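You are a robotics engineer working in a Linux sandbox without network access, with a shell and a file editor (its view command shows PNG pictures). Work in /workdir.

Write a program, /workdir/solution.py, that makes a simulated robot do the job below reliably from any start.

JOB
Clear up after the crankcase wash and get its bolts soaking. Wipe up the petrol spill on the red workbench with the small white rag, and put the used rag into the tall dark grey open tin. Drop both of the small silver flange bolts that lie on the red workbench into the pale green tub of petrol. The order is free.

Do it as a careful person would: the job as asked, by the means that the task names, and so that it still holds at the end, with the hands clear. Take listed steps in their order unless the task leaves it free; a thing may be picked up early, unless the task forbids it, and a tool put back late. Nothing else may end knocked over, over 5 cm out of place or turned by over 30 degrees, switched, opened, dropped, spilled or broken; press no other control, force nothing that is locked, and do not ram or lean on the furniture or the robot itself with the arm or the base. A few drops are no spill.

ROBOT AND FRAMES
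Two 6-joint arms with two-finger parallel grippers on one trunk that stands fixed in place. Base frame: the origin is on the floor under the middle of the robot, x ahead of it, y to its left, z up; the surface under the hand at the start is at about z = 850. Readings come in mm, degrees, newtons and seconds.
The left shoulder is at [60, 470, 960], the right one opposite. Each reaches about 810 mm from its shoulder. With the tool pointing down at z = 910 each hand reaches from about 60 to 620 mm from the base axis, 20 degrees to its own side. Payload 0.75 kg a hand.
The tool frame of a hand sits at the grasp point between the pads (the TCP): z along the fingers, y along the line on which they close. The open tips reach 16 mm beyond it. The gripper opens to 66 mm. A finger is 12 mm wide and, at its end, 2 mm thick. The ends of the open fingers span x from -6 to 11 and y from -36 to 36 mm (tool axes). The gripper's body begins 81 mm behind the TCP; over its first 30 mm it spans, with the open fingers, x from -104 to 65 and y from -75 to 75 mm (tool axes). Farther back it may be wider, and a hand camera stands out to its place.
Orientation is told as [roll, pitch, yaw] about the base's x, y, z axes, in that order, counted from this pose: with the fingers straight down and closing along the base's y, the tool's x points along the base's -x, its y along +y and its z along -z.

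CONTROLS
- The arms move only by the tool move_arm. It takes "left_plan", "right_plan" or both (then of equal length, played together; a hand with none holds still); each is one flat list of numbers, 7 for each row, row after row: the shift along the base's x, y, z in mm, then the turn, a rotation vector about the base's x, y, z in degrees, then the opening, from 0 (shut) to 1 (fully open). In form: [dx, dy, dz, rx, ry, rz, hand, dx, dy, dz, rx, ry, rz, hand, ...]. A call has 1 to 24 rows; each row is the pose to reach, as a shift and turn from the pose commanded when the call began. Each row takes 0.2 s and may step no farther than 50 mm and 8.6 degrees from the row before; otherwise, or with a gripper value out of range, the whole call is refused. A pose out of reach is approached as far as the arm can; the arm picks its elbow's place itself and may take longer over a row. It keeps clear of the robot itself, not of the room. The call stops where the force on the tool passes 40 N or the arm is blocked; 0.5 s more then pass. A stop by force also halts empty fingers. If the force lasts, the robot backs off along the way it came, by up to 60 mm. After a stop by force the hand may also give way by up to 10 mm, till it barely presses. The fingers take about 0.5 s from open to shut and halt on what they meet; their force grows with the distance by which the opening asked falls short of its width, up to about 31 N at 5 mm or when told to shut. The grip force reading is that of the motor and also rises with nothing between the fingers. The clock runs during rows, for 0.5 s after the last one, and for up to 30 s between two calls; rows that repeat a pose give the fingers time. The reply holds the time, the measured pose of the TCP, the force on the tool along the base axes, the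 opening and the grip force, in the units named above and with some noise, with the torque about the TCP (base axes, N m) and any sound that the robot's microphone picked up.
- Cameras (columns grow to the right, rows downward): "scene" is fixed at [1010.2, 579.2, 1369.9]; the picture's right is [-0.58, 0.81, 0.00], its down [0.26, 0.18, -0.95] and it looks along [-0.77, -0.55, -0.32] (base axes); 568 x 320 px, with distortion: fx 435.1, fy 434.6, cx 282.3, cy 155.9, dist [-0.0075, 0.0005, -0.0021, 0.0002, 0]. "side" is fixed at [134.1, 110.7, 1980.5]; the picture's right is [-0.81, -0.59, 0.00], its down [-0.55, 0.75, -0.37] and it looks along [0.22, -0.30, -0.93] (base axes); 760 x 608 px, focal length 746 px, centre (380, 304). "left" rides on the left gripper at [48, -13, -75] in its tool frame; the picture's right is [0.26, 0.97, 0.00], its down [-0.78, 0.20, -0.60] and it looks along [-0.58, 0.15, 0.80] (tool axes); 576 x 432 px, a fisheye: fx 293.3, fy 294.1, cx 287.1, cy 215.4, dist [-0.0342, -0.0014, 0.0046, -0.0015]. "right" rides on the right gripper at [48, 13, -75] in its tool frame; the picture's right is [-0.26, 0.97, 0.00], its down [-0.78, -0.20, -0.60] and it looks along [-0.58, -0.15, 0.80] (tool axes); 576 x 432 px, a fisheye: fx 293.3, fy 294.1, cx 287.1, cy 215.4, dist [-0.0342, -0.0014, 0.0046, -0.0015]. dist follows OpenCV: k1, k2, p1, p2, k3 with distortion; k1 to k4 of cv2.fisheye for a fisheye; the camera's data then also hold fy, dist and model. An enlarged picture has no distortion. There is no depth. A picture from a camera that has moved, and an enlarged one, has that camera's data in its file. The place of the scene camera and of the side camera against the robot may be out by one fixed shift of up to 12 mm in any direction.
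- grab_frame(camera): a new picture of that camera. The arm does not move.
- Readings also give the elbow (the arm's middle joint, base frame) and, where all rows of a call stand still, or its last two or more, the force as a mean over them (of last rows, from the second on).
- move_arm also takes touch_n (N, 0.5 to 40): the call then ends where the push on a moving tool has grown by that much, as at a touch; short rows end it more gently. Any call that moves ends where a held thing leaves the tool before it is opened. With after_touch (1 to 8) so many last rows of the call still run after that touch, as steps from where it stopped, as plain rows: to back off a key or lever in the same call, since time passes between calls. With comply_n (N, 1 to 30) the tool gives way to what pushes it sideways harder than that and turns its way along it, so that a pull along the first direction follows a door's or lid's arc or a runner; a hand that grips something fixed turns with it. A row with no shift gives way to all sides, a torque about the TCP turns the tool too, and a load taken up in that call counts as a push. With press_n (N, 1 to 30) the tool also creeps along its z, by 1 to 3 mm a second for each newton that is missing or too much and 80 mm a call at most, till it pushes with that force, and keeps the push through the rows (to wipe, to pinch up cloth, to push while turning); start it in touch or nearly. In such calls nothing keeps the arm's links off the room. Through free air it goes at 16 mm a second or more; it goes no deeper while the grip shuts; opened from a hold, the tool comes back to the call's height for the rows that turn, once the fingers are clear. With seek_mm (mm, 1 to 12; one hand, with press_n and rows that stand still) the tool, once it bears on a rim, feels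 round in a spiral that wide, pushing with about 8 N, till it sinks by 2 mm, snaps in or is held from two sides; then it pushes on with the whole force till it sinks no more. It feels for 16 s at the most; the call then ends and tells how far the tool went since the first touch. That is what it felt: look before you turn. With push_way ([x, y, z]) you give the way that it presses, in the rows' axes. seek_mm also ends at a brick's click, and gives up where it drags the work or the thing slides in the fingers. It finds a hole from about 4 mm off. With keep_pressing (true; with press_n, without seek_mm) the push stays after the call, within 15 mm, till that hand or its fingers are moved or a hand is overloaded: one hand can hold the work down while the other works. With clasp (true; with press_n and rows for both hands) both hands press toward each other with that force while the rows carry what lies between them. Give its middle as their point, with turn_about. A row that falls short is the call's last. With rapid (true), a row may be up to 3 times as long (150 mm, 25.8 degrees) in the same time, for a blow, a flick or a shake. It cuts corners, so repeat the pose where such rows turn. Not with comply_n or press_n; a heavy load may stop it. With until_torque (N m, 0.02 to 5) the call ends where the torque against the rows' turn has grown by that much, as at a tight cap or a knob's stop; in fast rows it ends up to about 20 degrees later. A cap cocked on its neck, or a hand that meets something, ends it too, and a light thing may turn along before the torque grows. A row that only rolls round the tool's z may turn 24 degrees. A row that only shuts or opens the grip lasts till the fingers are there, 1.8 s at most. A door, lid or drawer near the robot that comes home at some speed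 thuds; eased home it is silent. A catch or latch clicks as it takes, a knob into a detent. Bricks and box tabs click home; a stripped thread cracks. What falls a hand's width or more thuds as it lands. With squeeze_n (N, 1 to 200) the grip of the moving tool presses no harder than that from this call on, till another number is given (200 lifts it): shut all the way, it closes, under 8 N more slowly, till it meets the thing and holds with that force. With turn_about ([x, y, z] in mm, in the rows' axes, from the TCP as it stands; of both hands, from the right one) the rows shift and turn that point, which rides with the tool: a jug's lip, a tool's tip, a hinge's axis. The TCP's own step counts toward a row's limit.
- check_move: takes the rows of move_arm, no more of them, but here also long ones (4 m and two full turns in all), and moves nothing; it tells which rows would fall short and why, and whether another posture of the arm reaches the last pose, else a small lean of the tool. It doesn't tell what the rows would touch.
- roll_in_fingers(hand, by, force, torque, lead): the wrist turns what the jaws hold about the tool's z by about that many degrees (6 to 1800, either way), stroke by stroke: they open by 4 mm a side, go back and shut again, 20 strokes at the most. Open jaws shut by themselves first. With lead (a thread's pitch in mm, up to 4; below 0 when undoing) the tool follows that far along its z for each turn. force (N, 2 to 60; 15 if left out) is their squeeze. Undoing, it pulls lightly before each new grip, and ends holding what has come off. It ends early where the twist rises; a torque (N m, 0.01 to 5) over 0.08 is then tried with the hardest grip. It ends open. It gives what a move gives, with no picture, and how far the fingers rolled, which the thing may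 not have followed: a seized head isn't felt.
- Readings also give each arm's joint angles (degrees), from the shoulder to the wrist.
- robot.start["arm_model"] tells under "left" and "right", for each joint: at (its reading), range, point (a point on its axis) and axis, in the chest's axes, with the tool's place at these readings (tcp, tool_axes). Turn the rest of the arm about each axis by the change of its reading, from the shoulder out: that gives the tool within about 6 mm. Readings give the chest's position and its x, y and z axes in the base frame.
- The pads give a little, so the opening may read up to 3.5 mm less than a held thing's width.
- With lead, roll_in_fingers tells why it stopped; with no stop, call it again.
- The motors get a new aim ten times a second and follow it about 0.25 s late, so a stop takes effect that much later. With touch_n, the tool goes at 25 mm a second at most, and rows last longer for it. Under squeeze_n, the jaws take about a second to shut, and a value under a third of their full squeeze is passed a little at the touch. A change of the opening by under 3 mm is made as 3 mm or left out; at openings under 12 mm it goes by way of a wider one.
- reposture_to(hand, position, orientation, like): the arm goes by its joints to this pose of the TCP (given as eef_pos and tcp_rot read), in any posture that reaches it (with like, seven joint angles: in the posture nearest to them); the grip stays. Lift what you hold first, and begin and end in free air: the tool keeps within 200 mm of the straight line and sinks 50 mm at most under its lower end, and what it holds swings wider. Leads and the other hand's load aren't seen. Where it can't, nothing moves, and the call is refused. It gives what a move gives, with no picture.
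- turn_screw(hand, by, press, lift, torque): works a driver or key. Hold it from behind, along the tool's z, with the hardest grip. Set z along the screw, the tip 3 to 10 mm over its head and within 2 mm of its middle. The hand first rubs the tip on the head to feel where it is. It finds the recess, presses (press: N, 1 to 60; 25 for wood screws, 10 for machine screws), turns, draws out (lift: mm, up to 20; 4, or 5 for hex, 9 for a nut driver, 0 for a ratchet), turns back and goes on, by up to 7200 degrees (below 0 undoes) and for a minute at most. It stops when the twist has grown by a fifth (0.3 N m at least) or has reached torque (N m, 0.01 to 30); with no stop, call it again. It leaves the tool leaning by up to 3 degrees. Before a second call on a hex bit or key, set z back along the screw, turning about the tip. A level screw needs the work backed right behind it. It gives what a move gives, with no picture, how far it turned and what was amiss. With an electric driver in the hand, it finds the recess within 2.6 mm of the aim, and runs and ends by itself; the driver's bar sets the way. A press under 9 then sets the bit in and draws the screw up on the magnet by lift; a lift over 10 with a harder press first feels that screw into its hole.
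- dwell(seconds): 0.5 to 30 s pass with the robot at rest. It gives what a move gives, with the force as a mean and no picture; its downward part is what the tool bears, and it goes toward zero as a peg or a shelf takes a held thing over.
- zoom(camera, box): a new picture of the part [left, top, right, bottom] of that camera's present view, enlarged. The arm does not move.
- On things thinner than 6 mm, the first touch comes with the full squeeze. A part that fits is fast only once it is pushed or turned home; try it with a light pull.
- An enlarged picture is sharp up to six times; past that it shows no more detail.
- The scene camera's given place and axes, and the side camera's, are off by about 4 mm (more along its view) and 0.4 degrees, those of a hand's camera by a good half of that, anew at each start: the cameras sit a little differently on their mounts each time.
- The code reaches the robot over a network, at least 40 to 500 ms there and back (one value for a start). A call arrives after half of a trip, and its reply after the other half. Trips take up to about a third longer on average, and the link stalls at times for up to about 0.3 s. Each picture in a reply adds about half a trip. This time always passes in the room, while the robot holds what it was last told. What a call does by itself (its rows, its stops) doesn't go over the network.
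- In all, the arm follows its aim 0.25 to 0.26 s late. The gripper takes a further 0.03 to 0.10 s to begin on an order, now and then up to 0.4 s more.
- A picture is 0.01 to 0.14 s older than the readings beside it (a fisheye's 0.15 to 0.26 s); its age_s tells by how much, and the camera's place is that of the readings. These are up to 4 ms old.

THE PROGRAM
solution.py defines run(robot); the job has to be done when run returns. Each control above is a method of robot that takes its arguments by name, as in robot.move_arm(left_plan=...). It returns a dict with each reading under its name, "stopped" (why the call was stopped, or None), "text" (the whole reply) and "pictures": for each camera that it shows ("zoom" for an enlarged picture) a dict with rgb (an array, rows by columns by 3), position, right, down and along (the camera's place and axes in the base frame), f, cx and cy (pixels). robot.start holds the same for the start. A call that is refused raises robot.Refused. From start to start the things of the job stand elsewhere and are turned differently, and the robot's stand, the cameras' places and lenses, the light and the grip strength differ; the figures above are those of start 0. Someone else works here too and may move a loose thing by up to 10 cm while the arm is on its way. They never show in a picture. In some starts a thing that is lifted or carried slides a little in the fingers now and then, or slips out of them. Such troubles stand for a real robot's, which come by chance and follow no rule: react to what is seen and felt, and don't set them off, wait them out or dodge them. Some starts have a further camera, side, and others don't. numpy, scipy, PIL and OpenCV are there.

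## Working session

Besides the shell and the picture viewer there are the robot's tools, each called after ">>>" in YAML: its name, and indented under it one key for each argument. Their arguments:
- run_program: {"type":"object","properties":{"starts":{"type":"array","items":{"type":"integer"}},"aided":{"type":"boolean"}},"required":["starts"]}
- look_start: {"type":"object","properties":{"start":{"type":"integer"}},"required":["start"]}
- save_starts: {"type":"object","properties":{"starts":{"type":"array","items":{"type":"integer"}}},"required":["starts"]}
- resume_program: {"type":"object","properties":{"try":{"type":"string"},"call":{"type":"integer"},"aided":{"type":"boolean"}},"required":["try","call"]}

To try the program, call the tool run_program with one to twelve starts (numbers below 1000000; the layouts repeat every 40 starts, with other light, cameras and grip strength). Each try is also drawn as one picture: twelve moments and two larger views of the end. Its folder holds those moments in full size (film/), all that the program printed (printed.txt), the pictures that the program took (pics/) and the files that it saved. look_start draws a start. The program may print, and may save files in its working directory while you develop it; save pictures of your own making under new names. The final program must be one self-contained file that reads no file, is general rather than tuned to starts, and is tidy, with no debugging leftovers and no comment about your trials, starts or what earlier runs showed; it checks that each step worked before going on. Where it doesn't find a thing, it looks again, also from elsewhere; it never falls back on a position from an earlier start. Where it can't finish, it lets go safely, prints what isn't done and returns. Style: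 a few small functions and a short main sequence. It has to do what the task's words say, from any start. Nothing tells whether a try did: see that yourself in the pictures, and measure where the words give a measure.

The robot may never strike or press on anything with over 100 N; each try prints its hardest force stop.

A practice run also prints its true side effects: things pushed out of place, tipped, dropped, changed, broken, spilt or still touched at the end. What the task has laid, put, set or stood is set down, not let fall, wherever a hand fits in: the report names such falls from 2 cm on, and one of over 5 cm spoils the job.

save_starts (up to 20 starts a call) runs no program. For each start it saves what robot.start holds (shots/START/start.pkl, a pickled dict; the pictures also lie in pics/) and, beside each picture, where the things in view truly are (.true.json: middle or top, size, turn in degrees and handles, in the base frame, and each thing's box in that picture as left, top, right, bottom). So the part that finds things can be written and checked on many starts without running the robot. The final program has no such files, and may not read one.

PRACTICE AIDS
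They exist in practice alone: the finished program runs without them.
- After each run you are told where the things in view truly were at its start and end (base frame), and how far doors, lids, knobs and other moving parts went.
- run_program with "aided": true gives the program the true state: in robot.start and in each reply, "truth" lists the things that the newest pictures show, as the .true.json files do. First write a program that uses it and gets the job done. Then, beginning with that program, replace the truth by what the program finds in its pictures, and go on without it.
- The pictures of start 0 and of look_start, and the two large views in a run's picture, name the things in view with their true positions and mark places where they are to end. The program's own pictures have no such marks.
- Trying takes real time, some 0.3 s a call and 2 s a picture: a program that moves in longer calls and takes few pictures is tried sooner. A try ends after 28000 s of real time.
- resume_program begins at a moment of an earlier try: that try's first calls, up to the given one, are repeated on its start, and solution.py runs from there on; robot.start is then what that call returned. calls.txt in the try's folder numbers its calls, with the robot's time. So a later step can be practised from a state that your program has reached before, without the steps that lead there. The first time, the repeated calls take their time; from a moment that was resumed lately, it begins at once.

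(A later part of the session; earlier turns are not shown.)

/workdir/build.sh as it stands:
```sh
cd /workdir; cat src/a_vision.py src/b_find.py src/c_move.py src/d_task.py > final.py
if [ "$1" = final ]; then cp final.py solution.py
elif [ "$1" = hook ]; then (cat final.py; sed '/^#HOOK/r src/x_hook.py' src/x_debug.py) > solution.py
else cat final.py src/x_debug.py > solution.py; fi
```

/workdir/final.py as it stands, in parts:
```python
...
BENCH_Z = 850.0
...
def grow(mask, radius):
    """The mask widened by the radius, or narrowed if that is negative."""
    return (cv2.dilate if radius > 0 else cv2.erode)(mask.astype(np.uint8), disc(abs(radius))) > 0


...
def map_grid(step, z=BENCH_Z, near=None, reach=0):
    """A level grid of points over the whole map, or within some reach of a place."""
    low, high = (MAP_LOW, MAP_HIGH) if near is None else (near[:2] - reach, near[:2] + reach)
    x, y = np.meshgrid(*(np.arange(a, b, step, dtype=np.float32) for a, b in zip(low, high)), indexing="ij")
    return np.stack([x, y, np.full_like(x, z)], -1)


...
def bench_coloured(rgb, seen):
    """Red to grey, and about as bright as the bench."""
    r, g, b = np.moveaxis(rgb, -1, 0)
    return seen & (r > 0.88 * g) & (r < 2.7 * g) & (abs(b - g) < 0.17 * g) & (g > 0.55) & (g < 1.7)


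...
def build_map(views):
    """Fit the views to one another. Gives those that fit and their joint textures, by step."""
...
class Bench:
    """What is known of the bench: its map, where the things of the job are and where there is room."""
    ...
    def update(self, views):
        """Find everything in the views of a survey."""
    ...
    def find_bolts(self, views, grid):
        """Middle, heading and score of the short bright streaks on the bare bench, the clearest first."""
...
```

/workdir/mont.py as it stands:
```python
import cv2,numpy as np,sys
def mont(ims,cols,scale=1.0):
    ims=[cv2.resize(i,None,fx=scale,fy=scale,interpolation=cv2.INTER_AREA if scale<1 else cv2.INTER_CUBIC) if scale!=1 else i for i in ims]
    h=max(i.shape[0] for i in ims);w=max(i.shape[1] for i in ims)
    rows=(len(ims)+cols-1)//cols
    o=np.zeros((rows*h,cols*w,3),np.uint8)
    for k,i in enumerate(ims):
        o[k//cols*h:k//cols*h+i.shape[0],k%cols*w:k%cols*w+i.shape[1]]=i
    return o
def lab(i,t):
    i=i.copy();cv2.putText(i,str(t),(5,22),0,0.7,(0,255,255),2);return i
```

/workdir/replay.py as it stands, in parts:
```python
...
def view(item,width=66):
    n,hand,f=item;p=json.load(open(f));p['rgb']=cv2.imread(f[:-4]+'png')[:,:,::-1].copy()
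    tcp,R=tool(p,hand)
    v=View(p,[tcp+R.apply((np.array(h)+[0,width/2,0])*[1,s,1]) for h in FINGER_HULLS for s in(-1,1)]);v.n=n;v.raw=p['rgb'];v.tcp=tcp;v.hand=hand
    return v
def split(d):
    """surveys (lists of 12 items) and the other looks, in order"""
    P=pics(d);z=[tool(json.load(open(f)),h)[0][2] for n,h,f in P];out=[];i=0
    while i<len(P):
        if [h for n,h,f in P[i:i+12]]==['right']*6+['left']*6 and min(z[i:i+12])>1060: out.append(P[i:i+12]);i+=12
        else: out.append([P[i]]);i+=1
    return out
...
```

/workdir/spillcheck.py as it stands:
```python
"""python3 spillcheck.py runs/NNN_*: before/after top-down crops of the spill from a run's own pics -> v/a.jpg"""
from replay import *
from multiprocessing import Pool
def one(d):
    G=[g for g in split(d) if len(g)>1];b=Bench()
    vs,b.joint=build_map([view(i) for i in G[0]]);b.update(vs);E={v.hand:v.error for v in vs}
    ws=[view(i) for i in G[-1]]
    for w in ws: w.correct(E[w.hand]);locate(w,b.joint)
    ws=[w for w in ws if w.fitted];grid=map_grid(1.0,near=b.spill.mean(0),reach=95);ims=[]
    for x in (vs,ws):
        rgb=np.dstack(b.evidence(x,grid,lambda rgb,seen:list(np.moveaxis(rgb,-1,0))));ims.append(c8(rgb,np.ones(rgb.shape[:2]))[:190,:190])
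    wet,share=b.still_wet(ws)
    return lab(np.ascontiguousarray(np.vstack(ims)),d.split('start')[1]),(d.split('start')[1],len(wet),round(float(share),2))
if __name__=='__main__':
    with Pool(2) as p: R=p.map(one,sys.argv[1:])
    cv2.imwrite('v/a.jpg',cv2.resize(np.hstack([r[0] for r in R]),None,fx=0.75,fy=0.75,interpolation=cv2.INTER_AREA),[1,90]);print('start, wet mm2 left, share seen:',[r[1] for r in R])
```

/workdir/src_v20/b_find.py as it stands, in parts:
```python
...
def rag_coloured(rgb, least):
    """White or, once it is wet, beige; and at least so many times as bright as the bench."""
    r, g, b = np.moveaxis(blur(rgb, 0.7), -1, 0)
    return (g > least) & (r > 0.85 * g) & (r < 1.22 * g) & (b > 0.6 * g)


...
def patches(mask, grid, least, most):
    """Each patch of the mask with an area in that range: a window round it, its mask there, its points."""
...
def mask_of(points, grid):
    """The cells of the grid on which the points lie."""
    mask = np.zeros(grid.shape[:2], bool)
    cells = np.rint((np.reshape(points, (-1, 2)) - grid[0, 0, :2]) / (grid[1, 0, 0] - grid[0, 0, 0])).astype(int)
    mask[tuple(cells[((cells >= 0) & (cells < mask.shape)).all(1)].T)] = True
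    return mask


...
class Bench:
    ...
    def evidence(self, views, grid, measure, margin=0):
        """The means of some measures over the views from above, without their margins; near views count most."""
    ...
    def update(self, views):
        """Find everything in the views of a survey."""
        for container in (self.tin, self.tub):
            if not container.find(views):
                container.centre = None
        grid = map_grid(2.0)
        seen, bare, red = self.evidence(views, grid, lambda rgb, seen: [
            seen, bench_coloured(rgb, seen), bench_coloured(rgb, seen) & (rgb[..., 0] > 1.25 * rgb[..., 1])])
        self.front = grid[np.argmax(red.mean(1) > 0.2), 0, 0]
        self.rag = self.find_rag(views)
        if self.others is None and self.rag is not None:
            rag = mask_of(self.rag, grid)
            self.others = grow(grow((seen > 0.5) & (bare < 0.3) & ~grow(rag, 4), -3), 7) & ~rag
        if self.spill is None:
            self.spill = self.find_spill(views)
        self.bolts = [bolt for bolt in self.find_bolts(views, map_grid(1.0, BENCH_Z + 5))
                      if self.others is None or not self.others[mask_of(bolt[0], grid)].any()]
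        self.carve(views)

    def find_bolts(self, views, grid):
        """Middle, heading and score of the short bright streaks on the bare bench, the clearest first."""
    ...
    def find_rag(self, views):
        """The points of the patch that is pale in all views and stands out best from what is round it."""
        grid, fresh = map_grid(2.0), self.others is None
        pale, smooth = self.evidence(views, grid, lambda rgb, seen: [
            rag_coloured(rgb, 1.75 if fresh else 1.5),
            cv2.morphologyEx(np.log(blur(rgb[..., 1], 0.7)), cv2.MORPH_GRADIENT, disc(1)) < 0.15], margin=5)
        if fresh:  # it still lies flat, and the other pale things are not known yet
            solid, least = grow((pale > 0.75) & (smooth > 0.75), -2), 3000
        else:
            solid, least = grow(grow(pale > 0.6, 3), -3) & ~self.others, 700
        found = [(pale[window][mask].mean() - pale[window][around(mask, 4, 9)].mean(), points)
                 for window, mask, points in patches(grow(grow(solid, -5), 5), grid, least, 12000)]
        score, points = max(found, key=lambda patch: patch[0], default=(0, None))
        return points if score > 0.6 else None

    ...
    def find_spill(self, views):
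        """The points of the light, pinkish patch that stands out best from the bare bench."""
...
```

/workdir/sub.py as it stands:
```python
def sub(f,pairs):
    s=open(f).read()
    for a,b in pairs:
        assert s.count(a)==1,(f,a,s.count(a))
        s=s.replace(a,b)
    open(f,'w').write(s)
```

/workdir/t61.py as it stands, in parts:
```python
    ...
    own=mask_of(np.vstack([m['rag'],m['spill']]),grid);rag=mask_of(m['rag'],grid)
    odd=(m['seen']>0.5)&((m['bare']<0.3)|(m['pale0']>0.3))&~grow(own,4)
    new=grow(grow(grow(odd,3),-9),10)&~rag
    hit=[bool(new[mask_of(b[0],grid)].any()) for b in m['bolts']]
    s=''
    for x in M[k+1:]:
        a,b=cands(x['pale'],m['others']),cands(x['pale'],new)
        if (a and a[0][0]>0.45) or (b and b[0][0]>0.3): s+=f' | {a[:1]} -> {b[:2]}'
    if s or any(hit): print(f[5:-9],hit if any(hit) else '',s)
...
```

View /workdir/v/a.jpg

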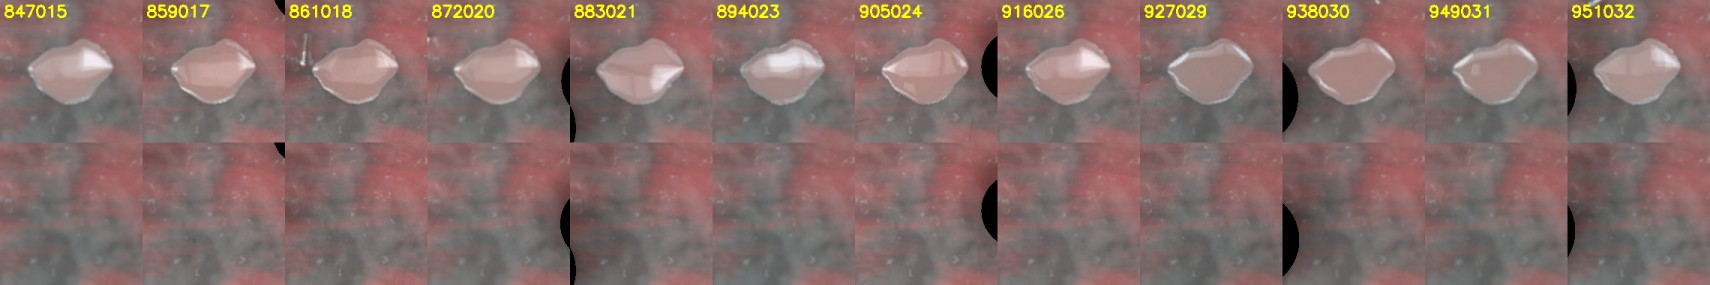

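View /workdir/v/b.jpg

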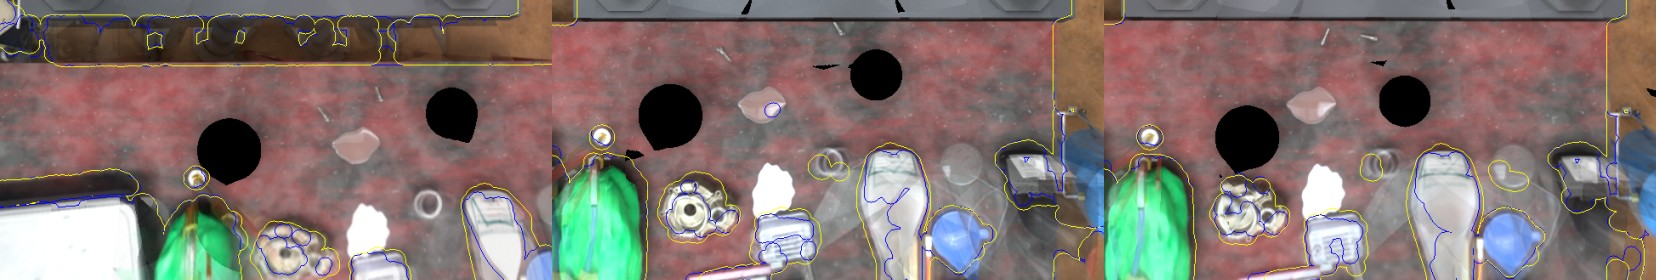

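```bash
cd /workdir && python3 - <<'EOF'
from sub import sub
sub('t61.py',[("""    odd=(m['seen']>0.5)&((m['bare']<0.3)|(m['pale0']>0.3))&~grow(own,4)
    new=grow(grow(grow(odd,3),-9),10)&~rag
    hit=[bool(new[mask_of(b[0],grid)].any()) for b in m['bolts']]
""","""    odd=(m['seen']>0.5)&(m['bare']<0.3)|grow(grow(grow(m['pale0']>0.3,3),-9),6)
    new=grow(grow(odd&~grow(own,4),-3),7)&~own
    dn,do=(ndimage.distance_transform_edt(~x)*2 for x in (new,m['others']))
    hit=[(b[0].round().tolist(),round(float(b[2]),2),int(do[mask_of(b[0],grid)][0]),int(dn[mask_of(b[0],grid)][0])) for b in m['bolts'] if dn[mask_of(b[0],grid)][0]<20]
"""),("if (a and a[0][0]>0.45) or (b and b[0][0]>0.3)","if (a and a[0][0]>0.6) or (b and b[0][0]>0.42)")])
sub('src/b_find.py',[("""        seen, bare, red = self.evidence(views, grid, lambda rgb, seen: [
            seen, bench_coloured(rgb, seen), bench_coloured(rgb, seen) & (rgb[..., 0] > 1.25 * rgb[..., 1])])
""","""        seen, pale, bare, red = self.evidence(views, grid, lambda rgb, seen: [
            seen, rag_coloured(rgb, 1.5), bench_coloured(rgb, seen),
            bench_coloured(rgb, seen) & (rgb[..., 0] > 1.25 * rgb[..., 1])])
"""),("""        if self.others is None and self.rag is not None:
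            rag = mask_of(self.rag, grid)
            self.others = grow(grow((seen > 0.5) & (bare < 0.3) & ~grow(rag, 4), -3), 7) & ~rag
        if self.spill is None:
            self.spill = self.find_spill(views)
""","""        if self.spill is None:
            self.spill = self.find_spill(views)
        if self.others is None and self.rag is not None and self.spill is not None:
            things = (seen > 0.5) & (bare < 0.3) | grow(grow(grow(pale > 0.3, 3), -9), 6)  # bolts are too thin for it
            own = mask_of(np.vstack([self.rag, self.spill]), grid)
            self.others = grow(grow(things & ~grow(own, 4), -3), 7) & ~own
"""),("""                 for window, mask, points in patches(grow(grow(solid, -5), 5), grid, least, 12000)]
""","""                 for window, mask, points in patches(grow(grow(solid, -5), 5), grid, least, 12000)
                 if points[:, 0].mean() > self.front]
""")])
EOF
python3 t61.py
```

```text
021_start30 [([313.0, -92.0], 0.46, 16, 16)] 
021_start31 [([308.0, -114.0], 0.53, 14, 14)] 
021_start36 [([257.0, 110.0], 0.51, 8, 8)] 
021_start37   | [(0.65, [352, 573], 4880)] -> [(0.65, [352, 573], 4880), (0.37, [354, 223], 1956)]
023_start377228   | [(0.77, [342, 8], 2112)] -> [(0.77, [342, 8], 2112)]
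030_start532028   | [(0.91, [343, 17], 3008)] -> [(0.91, [343, 17], 3008)]
030_start643027   | [(0.78, [639, -70], 10292)] -> [(0.89, [631, -70], 8764), (0.58, [415, -95], 1172)]
037_start634028   | [(0.77, [327, 20], 1120)] -> [(0.77, [327, 20], 1120)] | [(0.62, [644, 390], 356)] -> [(0.62, [644, 390], 356)]
037_start645027   | [(0.81, [634, -68], 9628)] -> [(0.89, [631, -68], 9008), (0.58, [416, -95], 1248)]
037_start678039   | [(0.45, [713, -278], 1156)] -> [(0.45, [620, 273], 1012)]
037_start689019 [([639.0, -64.0], 0.31, 17, 0)] 
037_start691000   | [(0.47, [680, -328], 496)] -> [(0.44, [147, 216], 684)]
037_start702007 [([247.0, 16.0], 0.52, 4, 4)] 
038_start779006 [([258.0, 267.0], 0.52, 19, 19)] 
038_start803012 [([681.0, 246.0], 0.31, 22, 0)]  | [(0.75, [639, 183], 10760)] -> [(0.89, [628, 182], 8744)]
038_start836039   | [(0.52, [622, 278], 796)] -> [(0.52, [622, 278], 796)]
040_start847015   | [(0.85, [147, 346], 624)] -> [(0.85, [147, 346], 624)]
040_start883021   | [(0.64, [603, -292], 820)] -> [] | [(0.55, [587, -373], 448)] -> [(0.58, [587, -373], 432)]
040_start905024 [([250.0, -59.0], 0.56, 8, 8)] 
040_start938030 [([313.0, -91.0], 0.48, 16, 16)] 
040_start949031 [([307.0, -113.0], 0.54, 13, 13)] 
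```

```bash
cd /workdir && bash build.sh final && cat > t62.py <<'EOF'
from replay import *
from multiprocessing import Pool
def one(d):
    cv2.setNumThreads(1)
    b=Bench();g=split(d)[0];vs,b.joint=build_map([view(i) for i in g]);b.update(vs);grid=map_grid(2.0)
    if b.others is None: return d[5:],'no others'
    sd=(ndimage.distance_transform_edt(~b.others)-ndimage.distance_transform_edt(b.others))*2
    L=[(x[0].round().astype(int).tolist(),round(float(x[2]),2),int(sd[mask_of(x[0],grid)][0])) for x in b.find_bolts(vs,map_grid(1.0,BENCH_Z+5))]
    return d[5:],int(b.front),len(b.rag)*4,len(b.bolts),[l for i,l in enumerate(L) if i>1 or l[2]<15]
if __name__=='__main__':
    with Pool(2) as p:
        for r in p.map(one,sys.argv[1:],1):
            if len(r)<5 or r[4] or r[3]!=2: print(*r)
EOF
timeout 570 python3 t62.py runs/037_* runs/040_*
```

```text
(no output)
```

```bash
cd /workdir; sed -i 's/for r in p.map(one,sys.argv\[1:\],1):/for r in p.imap(one,sys.argv[1:],1):/; s/if len(r)<5 or r\[4\] or r\[3\]!=2: print(\*r)/print(*r,flush=True)/' t62.py; (python3 t62.py runs/037_* runs/040_* > t62.txt 2>&1; cat t62.txt)
```

```text
Still running in the background as job /tmp/bash_jobs.1000/c7a97f6993e8 (pid 13545).
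```

```bash
cd /workdir && cat t62.txt
```

```text
037_start601022 284 6492 2 []
037_start612025 238 6444 2 []
037_start623016 242 6476 2 []
037_start634028 284 6600 2 []
037_start645027 238 6352 2 []
037_start656010 238 6324 3 [([574, -119], 0.31, 103)]
037_start667011 238 6492 2 []
037_start678039 242 6436 2 []
037_start689019 190 6424 2 [([639, -64], 0.31, -6)]
037_start691000 188 6288 2 []
037_start702007 236 6428 2 [([247, 16], 0.52, 4)]
037_start713013 240 6292 2 []
040_start847015 234 6480 2 []
040_start859017 232 6420 2 []
040_start861018 242 6336 2 []
040_start872020 242 6424 2 []
040_start883021 188 6672 2 []
040_start894023 238 6300 2 []
040_start905024 238 6536 2 [([250, -59], 0.56, 8)]
040_start916026 236 6480 2 []
040_start927029 288 6700 2 []
040_start938030 288 6780 2 []
040_start949031 288 6596 2 [([307, -113], 0.54, 13)]
040_start951032 244 6516 2 []
```

```bash
cd /workdir && python3 - <<'EOF'
from sub import sub
sub('src/b_find.py',[("not self.others[mask_of(bolt[0], grid)].any()]","not grow(self.others, -2)[mask_of(bolt[0], grid)].any()]")])
EOF
bash build.sh final && cp solution.py solution_041.py && cp -r src src_v21 && awk 'length>120' solution.py | wc -l && diff solution_038.py solution_041.py; python3 t62.py runs/037_start702007 runs/037_start689019
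```

```text
0
357,358c357,359
<         seen, bare, red = self.evidence(views, grid, lambda rgb, seen: [
<             seen, bench_coloured(rgb, seen), bench_coloured(rgb, seen) & (rgb[..., 0] > 1.25 * rgb[..., 1])])
---
>         seen, pale, bare, red = self.evidence(views, grid, lambda rgb, seen: [
>             seen, rag_coloured(rgb, 1.5), bench_coloured(rgb, seen),
>             bench_coloured(rgb, seen) & (rgb[..., 0] > 1.25 * rgb[..., 1])])
361,363d361
<         if self.others is None and self.rag is not None:
<             rag = mask_of(self.rag, grid)
<             self.others = grow(grow((seen > 0.5) & (bare < 0.3) & ~grow(rag, 4), -3), 7) & ~rag
365a364,367
>         if self.others is None and self.rag is not None and self.spill is not None:
>             things = (seen > 0.5) & (bare < 0.3) | grow(grow(grow(pale > 0.3, 3), -9), 6)  # bolts are too thin for it
>             own = mask_of(np.vstack([self.rag, self.spill]), grid)
>             self.others = grow(grow(things & ~grow(own, 4), -3), 7) & ~own
367c369
<                       if self.others is None or not self.others[mask_of(bolt[0], grid)].any()]
---
>                       if self.others is None or not grow(self.others, -2)[mask_of(bolt[0], grid)].any()]
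399c401,402
<                  for window, mask, points in patches(grow(grow(solid, -5), 5), grid, least, 12000)]
---
>                  for window, mask, points in patches(grow(grow(solid, -5), 5), grid, least, 12000)
>                  if points[:, 0].mean() > self.front]
037_start702007 236 6428 2 [([247, 16], 0.52, 4)]
037_start689019 190 6424 2 [([639, -64], 0.31, -6)]
```

>>> run_program:
  starts: [962033,973034,984035,995036,106037,117038,128021,139007,141028,152027,163024,174019]

```text
start 962033: the program ran to its end; ended at 385 s after 212 calls; force stops 0; side effects: none; picture: runs/041_start962033/film.png
truly, at the start (base frame, mm): white rag middle [690.0, -169.0, 850.0], its own corners [[751.0, -213.0, 851.0], [727.0, -132.0, 850.0], [648.0, -135.0, 850.0], [629.0, -191.0, 850.0]], 100% lying open; waste petrol tin middle [415.0, -383.0, 925.0], turned 75.0 degrees; short flange bolt middle [388.0, -6.0, 857.0], turned 111.0 degrees; pale green tub middle [411.0, 89.0, 893.0], turned 13.0 degrees; medium flange bolt middle [347.0, -79.0, 856.0], turned -35.0 degrees; lid middle [620.0, 420.0, 1065.0], turned 90.0 degrees; motor oil bottle middle [620.0, 420.0, 961.0], turned 90.0 degrees
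truly, at the end (base frame, mm): white rag middle [396.0, -383.0, 861.0], its own corners [[402.0, -416.0, 854.0], [433.0, -371.0, 854.0], [377.0, -351.0, 854.0], [360.0, -374.0, 871.0]], 48% lying open; waste petrol tin middle [415.0, -383.0, 925.0], turned 75.0 degrees; short flange bolt middle [405.0, 77.0, 860.0], turned -94.0 degrees; pale green tub middle [411.0, 89.0, 893.0], turned 13.0 degrees; medium flange bolt middle [423.0, 87.0, 858.0], turned -73.0 degrees; air valve middle [562.0, -551.0, 976.0], turned to 0.0 degrees (shut 0.0, open 90.0); lid middle [620.0, 420.0, 1065.0], turned 90.0 degrees; motor oil bottle middle [620.0, 420.0, 961.0], turned 90.0 degrees
truly, parts that move: air valve turns from 0 (shut) to 90 (open) degrees: 0 at the start, 0 to 0 on the way, 0 at the end; degreaser spray trigger turns from 0 (shut) to 20 (open) degrees: -0 at the start, -0 to -0 on the way, -0 at the end
All done.

start 973034: the program ran to its end; ended at 459 s after 212 calls; force stops 0; side effects: none; picture: runs/041_start973034/film.png
truly, at the start (base frame, mm): white rag middle [640.0, -119.0, 850.0], its own corners [[701.0, -163.0, 851.0], [677.0, -82.0, 850.0], [598.0, -85.0, 850.0], [579.0, -141.0, 850.0]], 100% lying open; waste petrol tin middle [424.0, -301.0, 925.0], turned 82.0 degrees; short flange bolt middle [300.0, 74.0, 857.0], turned -6.0 degrees; pale green tub middle [418.0, 94.0, 893.0], turned -108.0 degrees; medium flange bolt middle [413.0, -40.0, 856.0], turned -168.0 degrees; lid middle [570.0, 470.0, 1065.0], turned 90.0 degrees; motor oil bottle middle [570.0, 470.0, 961.0], turned 90.0 degrees; measuring jug middle [580.0, 310.0, 922.0], turned -70.0 degrees; air valve middle [512.0, -501.0, 976.0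], turned to 0.0 degrees (shut 0.0, open 90.0)
truly, at the end (base frame, mm): white rag middle [412.0, -311.0, 859.0], its own corners [[438.0, -320.0, 854.0], [427.0, -275.0, 856.0], [379.0, -298.0, 854.0], [391.0, -338.0, 855.0]], 55% lying open; waste petrol tin middle [424.0, -301.0, 925.0], turned 82.0 degrees; short flange bolt middle [398.0, 93.0, 860.0], turned 2.0 degrees; pale green tub middle [418.0, 94.0, 893.0], turned -108.0 degrees; medium flange bolt middle [416.0, 88.0, 858.0], turned -171.0 degrees; air valve middle [512.0, -501.0, 976.0], turned to 0.0 degrees (shut 0.0, open 90.0); lid middle [570.0, 470.0, 1065.0], turned 90.0 degrees; motor oil bottle middle [570.0, 470.0, 961.0], turned 90.0 degrees; measuring jug middle [580.0, 310.0, 922.0], turned -70.0 degrees; degreaser spray trigger middle [570.0, 123.0, 1075.0], turned to -0.0 degrees (shut 0.0, open 20.0)
truly, parts that move: air valve turns from 0 (shut) to 90 (open) degrees: 0 at the start, 0 to 0 on the way, 0 at the end; degreaser spray trigger turns from 0 (shut) to 20 (open) degrees: -0 at the start, -0 to -0 on the way, -0 at the end
All done.

start 984035: the program ran to its end; ended at 418 s after 211 calls; force stops 0; side effects: none; picture: runs/041_start984035/film.png
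truly, at the start (base frame, mm): white rag middle [640.0, 181.0, 850.0], its own corners [[701.0, 137.0, 851.0], [677.0, 218.0, 850.0], [598.0, 215.0, 850.0], [579.0, 159.0, 850.0]], 100% lying open; waste petrol tin middle [431.0, -39.0, 925.0], turned 59.0 degrees; short flange bolt middle [404.0, 252.0, 857.0], turned 129.0 degrees; pale green tub middle [353.0, 339.0, 893.0], turned -1.0 degrees; medium flange bolt middle [272.0, 98.0, 856.0], turned 113.0 degrees; degreaser spray trigger middle [570.0, 423.0, 1075.0], turned to -0.0 degrees (shut 0.0, open 20.0); air valve middle [512.0, -201.0, 976.0], turned to 0.0 degrees (shut 0.0, open 90.0); degreaser spray middle [570.0, 460.0, 985.0], turned 90.0 degrees; chrome collar middle [560.0, 320.0, 860.0], turned 90.0 degrees
truly, at the end (base frame, mm): white rag middle [426.0, -31.0, 859.0], its own corners [[449.0, -75.0, 854.0], [426.0, -31.0, 854.0], [421.0, 9.0, 855.0], [401.0, 4.0, 855.0]], 49% lying open; waste petrol tin middle [431.0, -39.0, 925.0], turned 59.0 degrees; short flange bolt middle [354.0, 346.0, 862.0], turned -67.0 degrees; pale green tub middle [353.0, 339.0, 893.0], turned -1.0 degrees; medium flange bolt middle [348.0, 336.0, 860.0], turned 155.0 degrees; degreaser spray trigger middle [570.0, 423.0, 1075.0], turned to -0.0 degrees (shut 0.0, open 20.0); degreaser spray middle [570.0, 460.0, 985.0], turned 90.0 degrees; air valve middle [512.0, -201.0, 976.0], turned to 0.0 degrees (shut 0.0, open 90.0); measuring jug middle [580.0, 610.0, 922.0], turned -70.0 degrees; chrome collar middle [560.0, 320.0, 860.0], turned 90.0 degrees
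truly, parts that move: degreaser spray trigger turns from 0 (shut) to 20 (open) degrees: -0 at the start, -0 to -0 on the way, -0 at the end; air valve turns from 0 (shut) to 90 (open) degrees: 0 at the start, 0 to 0 on the way, 0 at the end
All done.

start 995036: the program ran to its end; ended at 381 s after 201 calls; force stops 0; side effects: none; picture: runs/041_start995036/film.png
truly, at the start (base frame, mm): white rag middle [640.0, 181.0, 850.0], its own corners [[701.0, 137.0, 851.0], [677.0, 218.0, 850.0], [598.0, 215.0, 850.0], [579.0, 159.0, 850.0]], 100% lying open; waste petrol tin middle [402.0, -11.0, 925.0], turned -109.0 degrees; short flange bolt middle [421.0, 231.0, 857.0], turned -86.0 degrees; pale green tub middle [347.0, 360.0, 893.0], turned 5.0 degrees; medium flange bolt middle [256.0, 113.0, 856.0], turned -116.0 degrees; degreaser spray trigger middle [570.0, 423.0, 1075.0], turned to -0.0 degrees (shut 0.0, open 20.0); air valve middle [512.0, -201.0, 976.0], turned to 0.0 degrees (shut 0.0, open 90.0); degreaser spray middle [570.0, 460.0, 985.0], turned 90.0 degrees; chrome collar middle [560.0, 320.0, 860.0], turned 90.0 degrees
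truly, at the end (base frame, mm): white rag middle [405.0, -9.0, 859.0], its own corners [[389.0, -64.0, 854.0], [422.0, -13.0, 854.0], [398.0, 35.0, 856.0], [378.0, 6.0, 854.0]], 47% lying open; waste petrol tin middle [402.0, -11.0, 925.0], turned -109.0 degrees; short flange bolt middle [347.0, 376.0, 857.0], turned -6.0 degrees; pale green tub middle [347.0, 360.0, 893.0], turned 5.0 degrees; medium flange bolt middle [363.0, 351.0, 858.0], turned -28.0 degrees; degreaser spray trigger middle [570.0, 423.0, 1075.0], turned to -0.0 degrees (shut 0.0, open 20.0); degreaser spray middle [570.0, 460.0, 985.0], turned 90.0 degrees; air valve middle [512.0, -201.0, 976.0], turned to 0.0 degrees (shut 0.0, open 90.0); measuring jug middle [580.0, 610.0, 922.0], turned -70.0 degrees; chrome collar middle [560.0, 320.0, 860.0], turned 90.0 degrees
truly, parts that move: degreaser spray trigger turns from 0 (shut) to 20 (open) degrees: -0 at the start, -0 to -0 on the way, -0 at the end; air valve turns from 0 (shut) to 90 (open) degrees: 0 at the start, 0 to 0 on the way, 0 at the end
All done.

start 106037: the program ran to its end; ended at 325 s after 192 calls; force stops 0; side effects: none; picture: runs/041_start106037/film.png
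truly, at the start (base frame, mm): white rag middle [640.0, 181.0, 850.0], its own corners [[701.0, 137.0, 851.0], [677.0, 218.0, 850.0], [598.0, 215.0, 850.0], [579.0, 159.0, 850.0]], 100% lying open; waste petrol tin middle [395.0, -108.0, 925.0], turned 36.0 degrees; short flange bolt middle [268.0, 189.0, 857.0], turned -95.0 degrees; pale green tub middle [447.0, 384.0, 893.0], turned -19.0 degrees; medium flange bolt middle [300.0, 289.0, 856.0], turned -8.0 degrees; degreaser spray trigger middle [570.0, 423.0, 1075.0], turned to -0.0 degrees (shut 0.0, open 20.0); air valve middle [512.0, -201.0, 976.0], turned to 0.0 degrees (shut 0.0, open 90.0); degreaser spray middle [570.0, 460.0, 985.0], turned 90.0 degrees; chrome collar middle [560.0, 320.0, 860.0], turned 90.0 degrees
truly, at the end (base frame, mm): white rag middle [391.0, -94.0, 861.0], its own corners [[400.0, -129.0, 854.0], [417.0, -90.0, 854.0], [374.0, -55.0, 855.0], [361.0, -81.0, 854.0]], 39% lying open; waste petrol tin middle [395.0, -108.0, 925.0], turned 36.0 degrees; short flange bolt middle [455.0, 370.0, 860.0], turned 3.0 degrees; pale green tub middle [447.0, 383.0, 893.0], turned -19.0 degrees; medium flange bolt middle [458.0, 394.0, 857.0], turned -49.0 degrees; degreaser spray trigger middle [570.0, 423.0, 1075.0], turned to -0.0 degrees (shut 0.0, open 20.0); degreaser spray middle [570.0, 460.0, 985.0], turned 90.0 degrees; measuring jug middle [580.0, 610.0, 922.0], turned -70.0 degrees; air valve middle [512.0, -201.0, 976.0], turned to 0.0 degrees (shut 0.0, open 90.0); chrome collar middle [560.0, 320.0, 860.0], turned 90.0 degrees
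truly, parts that move: degreaser spray trigger turns from 0 (shut) to 20 (open) degrees: -0 at the start, -0 to -0 on the way, -0 at the end; air valve turns from 0 (shut) to 90 (open) degrees: 0 at the start, 0 to 0 on the way, 0 at the end
All done.

start 117038: the program ran to its end; ended at 440 s after 233 calls; force stops 0; side effects: none; picture: runs/041_start117038/film.png
truly, at the start (base frame, mm): white rag middle [640.0, -119.0, 850.0], its own corners [[701.0, -162.0, 851.0], [677.0, -82.0, 850.0], [598.0, -85.0, 850.0], [580.0, -140.0, 850.0]], 100% lying open; waste petrol tin middle [411.0, -332.0, 925.0], turned -79.0 degrees; short flange bolt middle [458.0, -68.0, 857.0], turned 91.0 degrees; pale green tub middle [315.0, 124.0, 893.0], turned 71.0 degrees; medium flange bolt middle [315.0, -68.0, 856.0], turned -150.0 degrees; lid middle [570.0, 470.0, 1065.0], turned 90.0 degrees; motor oil bottle middle [570.0, 470.0, 961.0], turned 90.0 degrees; measuring jug middle [580.0, 310.0, 922.0], turned -70.0 degrees; air valve middle [512.0, -501.0, 976.0], turned to 0.0 degrees (shut 0.0, open 90.0)
truly, at the end (base frame, mm): white rag middle [400.0, -341.0, 860.0], its own corners [[412.0, -373.0, 854.0], [425.0, -308.0, 855.0], [365.0, -324.0, 863.0], [371.0, -369.0, 864.0]], 51% lying open; waste petrol tin middle [411.0, -332.0, 925.0], turned -79.0 degrees; short flange bolt middle [298.0, 124.0, 857.0], turned -104.0 degrees; pale green tub middle [314.0, 124.0, 893.0], turned 71.0 degrees; medium flange bolt middle [325.0, 109.0, 858.0], turned -85.0 degrees; air valve middle [512.0, -501.0, 976.0], turned to 0.0 degrees (shut 0.0, open 90.0); lid middle [570.0, 470.0, 1065.0], turned 90.0 degrees; motor oil bottle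 middle [570.0, 470.0, 961.0], turned 90.0 degrees; measuring jug middle [580.0, 310.0, 922.0], turned -70.0 degrees
truly, parts that move: air valve turns from 0 (shut) to 90 (open) degrees: 0 at the start, 0 to 0 on the way, 0 at the end; degreaser spray trigger turns from 0 (shut) to 20 (open) degrees: -0 at the start, -0 to -0 on the way, -0 at the end
All done.

start 128021: the program ran to its end; ended at 363 s after 204 calls; force stops 0; side effects: none; picture: runs/041_start128021/film.png
truly, at the start (base frame, mm): white rag middle [590.0, -119.0, 850.0], its own corners [[651.0, -163.0, 851.0], [627.0, -82.0, 850.0], [548.0, -85.0, 850.0], [529.0, -141.0, 850.0]], 100% lying open; waste petrol tin middle [463.0, -298.0, 925.0], turned 83.0 degrees; short flange bolt middle [227.0, -15.0, 856.0], turned -107.0 degrees; pale green tub middle [376.0, 70.0, 893.0], turned -5.0 degrees; medium flange bolt middle [228.0, -117.0, 856.0], turned 157.0 degrees; lid middle [520.0, 470.0, 1065.0], turned 90.0 degrees; motor oil bottle middle [520.0, 470.0, 961.0], turned 90.0 degrees; measuring jug middle [530.0, 310.0, 922.0], turned -70.0 degrees; air valve middle [462.0, -501.0, 976.0], turned to 0.0 degrees (shut 0.0, open 90.0); degreaser spray trigger middle [520.0, 123.0, 1075.0], turned to -0.0 degrees (shut 0.0, open 20.0); degreaser spray middle [520.0, 160.0, 985.0], turned 90.0 degrees
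truly, at the end (base frame, mm): white rag middle [444.0, -305.0, 859.0], its own corners [[475.0, -326.0, 854.0], [455.0, -291.0, 854.0], [417.0, -278.0, 854.0], [414.0, -325.0, 860.0]], 50% lying open; waste petrol tin middle [463.0, -298.0, 925.0], turned 83.0 degrees; short flange bolt middle [403.0, 67.0, 860.0], turned -97.0 degrees; pale green tub middle [376.0, 70.0, 893.0], turned -5.0 degrees; medium flange bolt middle [376.0, 77.0, 860.0], turned 113.0 degrees; lid middle [520.0, 470.0, 1065.0], turned 90.0 degrees; air valve middle [462.0, -501.0, 976.0], turned to 0.0 degrees (shut 0.0, open 90.0); motor oil bottle middle [520.0, 470.0, 961.0], turned 90.0 degrees; measuring jug middle [530.0, 310.0, 922.0], turned -70.0 degrees; degreaser spray trigger middle [520.0, 123.0, 1075.0], turned to -0.0 degrees (shut 0.0, open 20.0); degreaser spray middle [520.0, 160.0, 985.0], turned 90.0 degrees
truly, parts that move: air valve turns from 0 (shut) to 90 (open) degrees: 0 at the start, 0 to 0 on the way, 0 at the end; degreaser spray trigger turns from 0 (shut) to 20 (open) degrees: -0 at the start, -0 to -0 on the way, -0 at the end
All done.

start 139007: the program ran to its end; ended at 367 s after 209 calls; force stops 0; side effects: none; picture: runs/041_start139007/film.png
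truly, at the start (base frame, mm): white rag middle [640.0, -119.0, 850.0], its own corners [[701.0, -163.0, 851.0], [677.0, -82.0, 850.0], [598.0, -85.0, 850.0], [579.0, -141.0, 850.0]], 100% lying open; waste petrol tin middle [470.0, -290.0, 925.0], turned -89.0 degrees; short flange bolt middle [251.0, 17.0, 857.0], turned 111.0 degrees; pale green tub middle [402.0, 60.0, 893.0], turned 53.0 degrees; medium flange bolt middle [288.0, -206.0, 856.0], turned -86.0 degrees; lid middle [570.0, 470.0, 1065.0], turned 90.0 degrees; motor oil bottle middle [570.0, 470.0, 961.0], turned 90.0 degrees; measuring jug middle [580.0, 310.0, 922.0], turned -70.0 degrees; air valve middle [512.0, -501.0, 976.0], turned to 0.0 degrees (shut 0.0, open 90.0)
truly, at the end (base frame, mm): white rag middle [452.0, -293.0, 859.0], its own corners [[496.0, -316.0, 854.0], [459.0, -270.0, 860.0], [441.0, -289.0, 855.0], [426.0, -290.0, 856.0]], 45% lying open; waste petrol tin middle [470.0, -290.0, 925.0], turned -89.0 degrees; short flange bolt middle [380.0, 71.0, 858.0], turned 61.0 degrees; pale green tub middle [402.0, 60.0, 893.0], turned 53.0 degrees; medium flange bolt middle [392.0, 77.0, 857.0], turned 69.0 degrees; air valve middle [512.0, -501.0, 976.0], turned to 0.0 degrees (shut 0.0, open 90.0); lid middle [570.0, 470.0, 1065.0], turned 90.0 degrees; motor oil bottle middle [570.0, 470.0, 961.0], turned 90.0 degrees; measuring jug middle [580.0, 310.0, 922.0], turned -70.0 degrees; degreaser spray trigger middle [570.0, 123.0, 1075.0], turned to -0.0 degrees (shut 0.0, open 20.0)
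truly, parts that move: air valve turns from 0 (shut) to 90 (open) degrees: 0 at the start, 0 to 0 on the way, 0 at the end; degreaser spray trigger turns from 0 (shut) to 20 (open) degrees: -0 at the start, -0 to -0 on the way, -0 at the end
All done.

start 141028: the program ran to its end; ended at 513 s after 266 calls; force stops 0; side effects: none; picture: runs/041_start141028/film.png
truly, at the start (base frame, mm): white rag middle [690.0, 231.0, 850.0], its own corners [[751.0, 187.0, 851.0], [727.0, 268.0, 850.0], [648.0, 265.0, 850.0], [629.0, 209.0, 850.0]], 100% lying open; waste petrol tin middle [498.0, -97.0, 925.0], turned -111.0 degrees; short flange bolt middle [365.0, 255.0, 857.0], turned -162.0 degrees; pale green tub middle [412.0, 429.0, 893.0], turned -111.0 degrees; medium flange bolt middle [411.0, 126.0, 856.0], turned -142.0 degrees; degreaser spray trigger middle [620.0, 473.0, 1075.0], turned to -0.0 degrees (shut 0.0, open 20.0)
truly, at the end (base frame, mm): white rag middle [484.0, -93.0, 860.0], its own corners [[472.0, -136.0, 855.0], [508.0, -78.0, 857.0], [453.0, -74.0, 856.0], [479.0, -97.0, 858.0]], 37% lying open; waste petrol tin middle [498.0, -97.0, 925.0], turned -111.0 degrees; short flange bolt middle [391.0, 426.0, 860.0], turned -173.0 degrees; pale green tub middle [412.0, 429.0, 893.0], turned -111.0 degrees; medium flange bolt middle [413.0, 451.0, 857.0], turned 150.0 degrees; degreaser spray trigger middle [620.0, 473.0, 1075.0], turned to -0.0 degrees (shut 0.0, open 20.0); degreaser spray middle [620.0, 510.0, 985.0], turned 90.0 degrees; chrome collar middle [610.0, 370.0, 860.0], turned 90.0 degrees; measuring jug middle [630.0, 660.0, 922.0], turned -70.0 degrees
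truly, parts that move: degreaser spray trigger turns from 0 (shut) to 20 (open) degrees: -0 at the start, -0 to -0 on the way, -0 at the end; air valve turns from 0 (shut) to 90 (open) degrees: 0 at the start, 0 to 0 on the way, 0 at the end
Looking again: the tin is out of this arm's reach.
All done.

start 152027: the program ran to its end; ended at 565 s after 284 calls; force stops 0; side effects: none; picture: runs/041_start152027/film.png
truly, at the start (base frame, mm): white rag middle [640.0, -69.0, 850.0], its own corners [[701.0, -112.0, 851.0], [677.0, -32.0, 850.0], [598.0, -35.0, 850.0], [580.0, -90.0, 850.0]], 100% lying open; waste petrol tin middle [445.0, -312.0, 925.0], turned -12.0 degrees; short flange bolt middle [329.0, -11.0, 857.0], turned 65.0 degrees; pale green tub middle [368.0, 188.0, 893.0], turned 134.0 degrees; medium flange bolt middle [315.0, -163.0, 856.0], turned 28.0 degrees; lid middle [570.0, 520.0, 1065.0], turned 90.0 degrees; motor oil bottle middle [570.0, 520.0, 961.0], turned 90.0 degrees; measuring jug middle [580.0, 360.0, 922.0], turned -70.0 degrees; degreaser spray trigger middle [570.0, 174.0, 1075.0], turned to -0.0 degrees (shut 0.0, open 20.0); degreaser spray middle [570.0, 210.0, 985.0], turned 90.0 degrees
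truly, at the end (base frame, mm): white rag middle [426.0, -316.0, 860.0], its own corners [[441.0, -335.0, 854.0], [464.0, -303.0, 855.0], [395.0, -288.0, 854.0], [394.0, -309.0, 869.0]], 50% lying open; waste petrol tin middle [445.0, -312.0, 925.0], turned -12.0 degrees; short flange bolt middle [376.0, 209.0, 858.0], turned 175.0 degrees; pale green tub middle [368.0, 188.0, 893.0], turned 134.0 degrees; medium flange bolt middle [369.0, 201.0, 858.0], turned 152.0 degrees; air valve middle [512.0, -451.0, 976.0], turned to 0.0 degrees (shut 0.0, open 90.0); lid middle [570.0, 520.0, 1065.0], turned 90.0 degrees; motor oil bottle middle [570.0, 520.0, 961.0], turned 90.0 degrees; measuring jug middle [580.0, 360.0, 922.0], turned -70.0 degrees; degreaser spray trigger middle [570.0, 174.0, 1075.0], turned to -0.0 degrees (shut 0.0, open 20.0); degreaser spray middle [570.0, 210.0, 985.0], turned 90.0 degrees
truly, parts that move: degreaser spray trigger turns from 0 (shut) to 20 (open) degrees: -0 at the start, -0 to -0 on the way, -0 at the end; air valve turns from 0 (shut) to 90 (open) degrees: 0 at the start, 0 to 0 on the way, 0 at the end
Looking again: the tub is out of this arm's reach.
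All done.

start 163024: the program ran to its end; ended at 405 s after 220 calls; force stops 0; side effects: none; picture: runs/041_start163024/film.png
truly, at the start (base frame, mm): white rag middle [640.0, -169.0, 850.0], its own corners [[701.0, -213.0, 851.0], [677.0, -132.0, 850.0], [598.0, -135.0, 850.0], [579.0, -191.0, 850.0]], 100% lying open; waste petrol tin middle [415.0, -453.0, 925.0], turned -86.0 degrees; short flange bolt middle [348.0, 30.0, 857.0], turned 165.0 degrees; pale green tub middle [433.0, -73.0, 893.0], turned 15.0 degrees; medium flange bolt middle [252.0, -57.0, 856.0], turned 125.0 degrees; lid middle [570.0, 420.0, 1065.0], turned 90.0 degrees; motor oil bottle middle [570.0, 420.0, 961.0], turned 90.0 degrees; air valve middle [512.0, -551.0, 976.0], turned to 0.0 degrees (shut 0.0, open 90.0); measuring jug middle [580.0, 260.0, 922.0], turned -70.0 degrees
truly, at the end (base frame, mm): white rag middle [396.0, -447.0, 859.0], its own corners [[402.0, -475.0, 854.0], [405.0, -437.0, 854.0], [389.0, -404.0, 854.0], [369.0, -438.0, 870.0]], 54% lying open; waste petrol tin middle [415.0, -453.0, 925.0], turned -86.0 degrees; short flange bolt middle [417.0, -70.0, 858.0], turned -137.0 degrees; pale green tub middle [433.0, -73.0, 893.0], turned 15.0 degrees; medium flange bolt middle [443.0, -61.0, 860.0], turned 48.0 degrees; lid middle [570.0, 420.0, 1065.0], turned 90.0 degrees; air valve middle [512.0, -551.0, 976.0], turned to 0.0 degrees (shut 0.0, open 90.0); motor oil bottle middle [570.0, 420.0, 961.0], turned 90.0 degrees; measuring jug middle [580.0, 260.0, 922.0], turned -70.0 degrees
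truly, parts that move: air valve turns from 0 (shut) to 90 (open) degrees: 0 at the start, 0 to 0 on the way, 0 at the end; degreaser spray trigger turns from 0 (shut) to 20 (open) degrees: -0 at the start, -0 to -0 on the way, -0 at the end
All done.

start 174019: the program ran to its end; ended at 440 s after 231 calls; force stops 0; side effects: none; picture: runs/041_start174019/film.png
truly, at the start (base frame, mm): white rag middle [590.0, -119.0, 850.0], its own corners [[651.0, -163.0, 851.0], [627.0, -82.0, 850.0], [548.0, -85.0, 850.0], [529.0, -141.0, 850.0]], 100% lying open; waste petrol tin middle [413.0, -365.0, 925.0], turned 92.0 degrees; short flange bolt middle [208.0, 33.0, 857.0], turned -148.0 degrees; pale green tub middle [316.0, 123.0, 893.0], turned -30.0 degrees; medium flange bolt middle [268.0, -236.0, 856.0], turned 42.0 degrees; lid middle [520.0, 470.0, 1065.0], turned 90.0 degrees; motor oil bottle middle [520.0, 470.0, 961.0], turned 90.0 degrees; air valve middle [462.0, -501.0, 976.0], turned to 0.0 degrees (shut 0.0, open 90.0); measuring jug middle [530.0, 310.0, 922.0], turned -70.0 degrees; degreaser spray trigger middle [520.0, 123.0, 1075.0], turned to -0.0 degrees (shut 0.0, open 20.0); magneto cover middle [615.0, -289.0, 870.0], turned 95.0 degrees; degreaser spray middle [520.0, 160.0, 985.0], turned 90.0 degrees
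truly, at the end (base frame, mm): white rag middle [392.0, -378.0, 861.0], its own corners [[410.0, -388.0, 854.0], [406.0, -367.0, 857.0], [381.0, -404.0, 858.0], [367.0, -367.0, 855.0]], 31% lying open; waste petrol tin middle [413.0, -365.0, 925.0], turned 92.0 degrees; short flange bolt middle [308.0, 137.0, 858.0], turned 67.0 degrees; pale green tub middle [316.0, 123.0, 893.0], turned -30.0 degrees; medium flange bolt middle [317.0, 112.0, 860.0], turned -93.0 degrees; lid middle [520.0, 470.0, 1065.0], turned 90.0 degrees; air valve middle [462.0, -501.0, 976.0], turned to 0.0 degrees (shut 0.0, open 90.0); motor oil bottle middle [520.0, 470.0, 961.0], turned 90.0 degrees; measuring jug middle [530.0, 310.0, 922.0], turned -70.0 degrees; degreaser spray trigger middle [520.0, 123.0, 1075.0], turned to -0.0 degrees (shut 0.0, open 20.0); degreaser spray middle [520.0, 160.0, 985.0], turned 90.0 degrees
truly, parts that move: air valve turns from 0 (shut) to 90 (open) degrees: 0 at the start, 0 to 0 on the way, 0 at the end; degreaser spray trigger turns from 0 (shut) to 20 (open) degrees: -0 at the start, -0 to -0 on the way, -0 at the end
All done.
```

```bash
cd /workdir && cmp solution.py solution_041.py && echo "solution.py is the tested file" && grep -nE "open\(|pickle|np\.load|imwrite|truth|import " solution.py; python3 spillcheck.py runs/041_*
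```

```text
solution.py is the tested file
7:import contextlib
8:import itertools
10:import cv2
11:import numpy as np
12:from scipy import ndimage
13:from scipy.optimize import least_squares
14:from scipy.spatial.transform import Rotation as Rot
start, wet mm2 left, share seen: [('106037', 0, 1.0), ('117038', 0, 1.0), ('128021', 0, 1.0), ('139007', 0, 1.0), ('141028', 0, 1.0), ('152027', 0, 1.0), ('163024', 0, 1.0), ('174019', 0, 1.0), ('962033', 0, 1.0), ('973034', 0, 1.0), ('984035', 0, 1.0), ('995036', 0, 1.0)]
```

View /workdir/v/a.jpg

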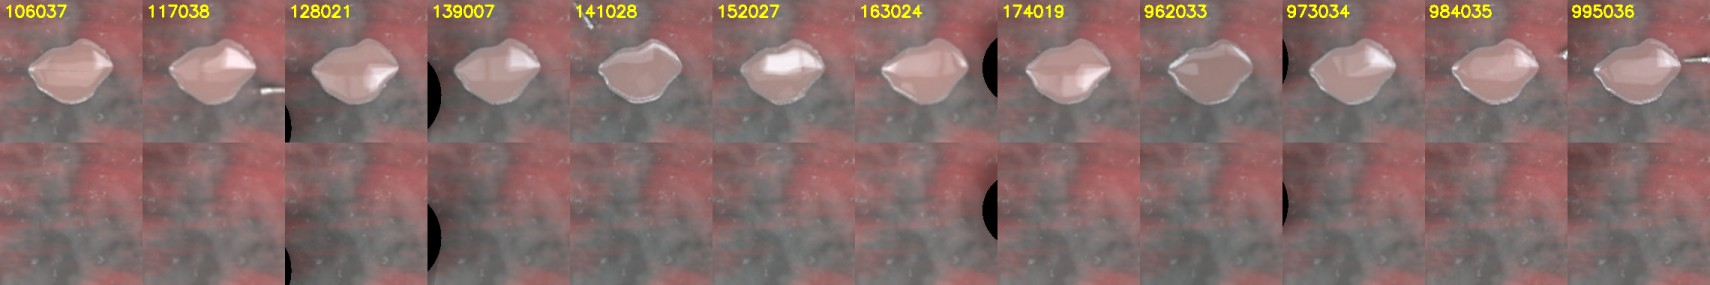

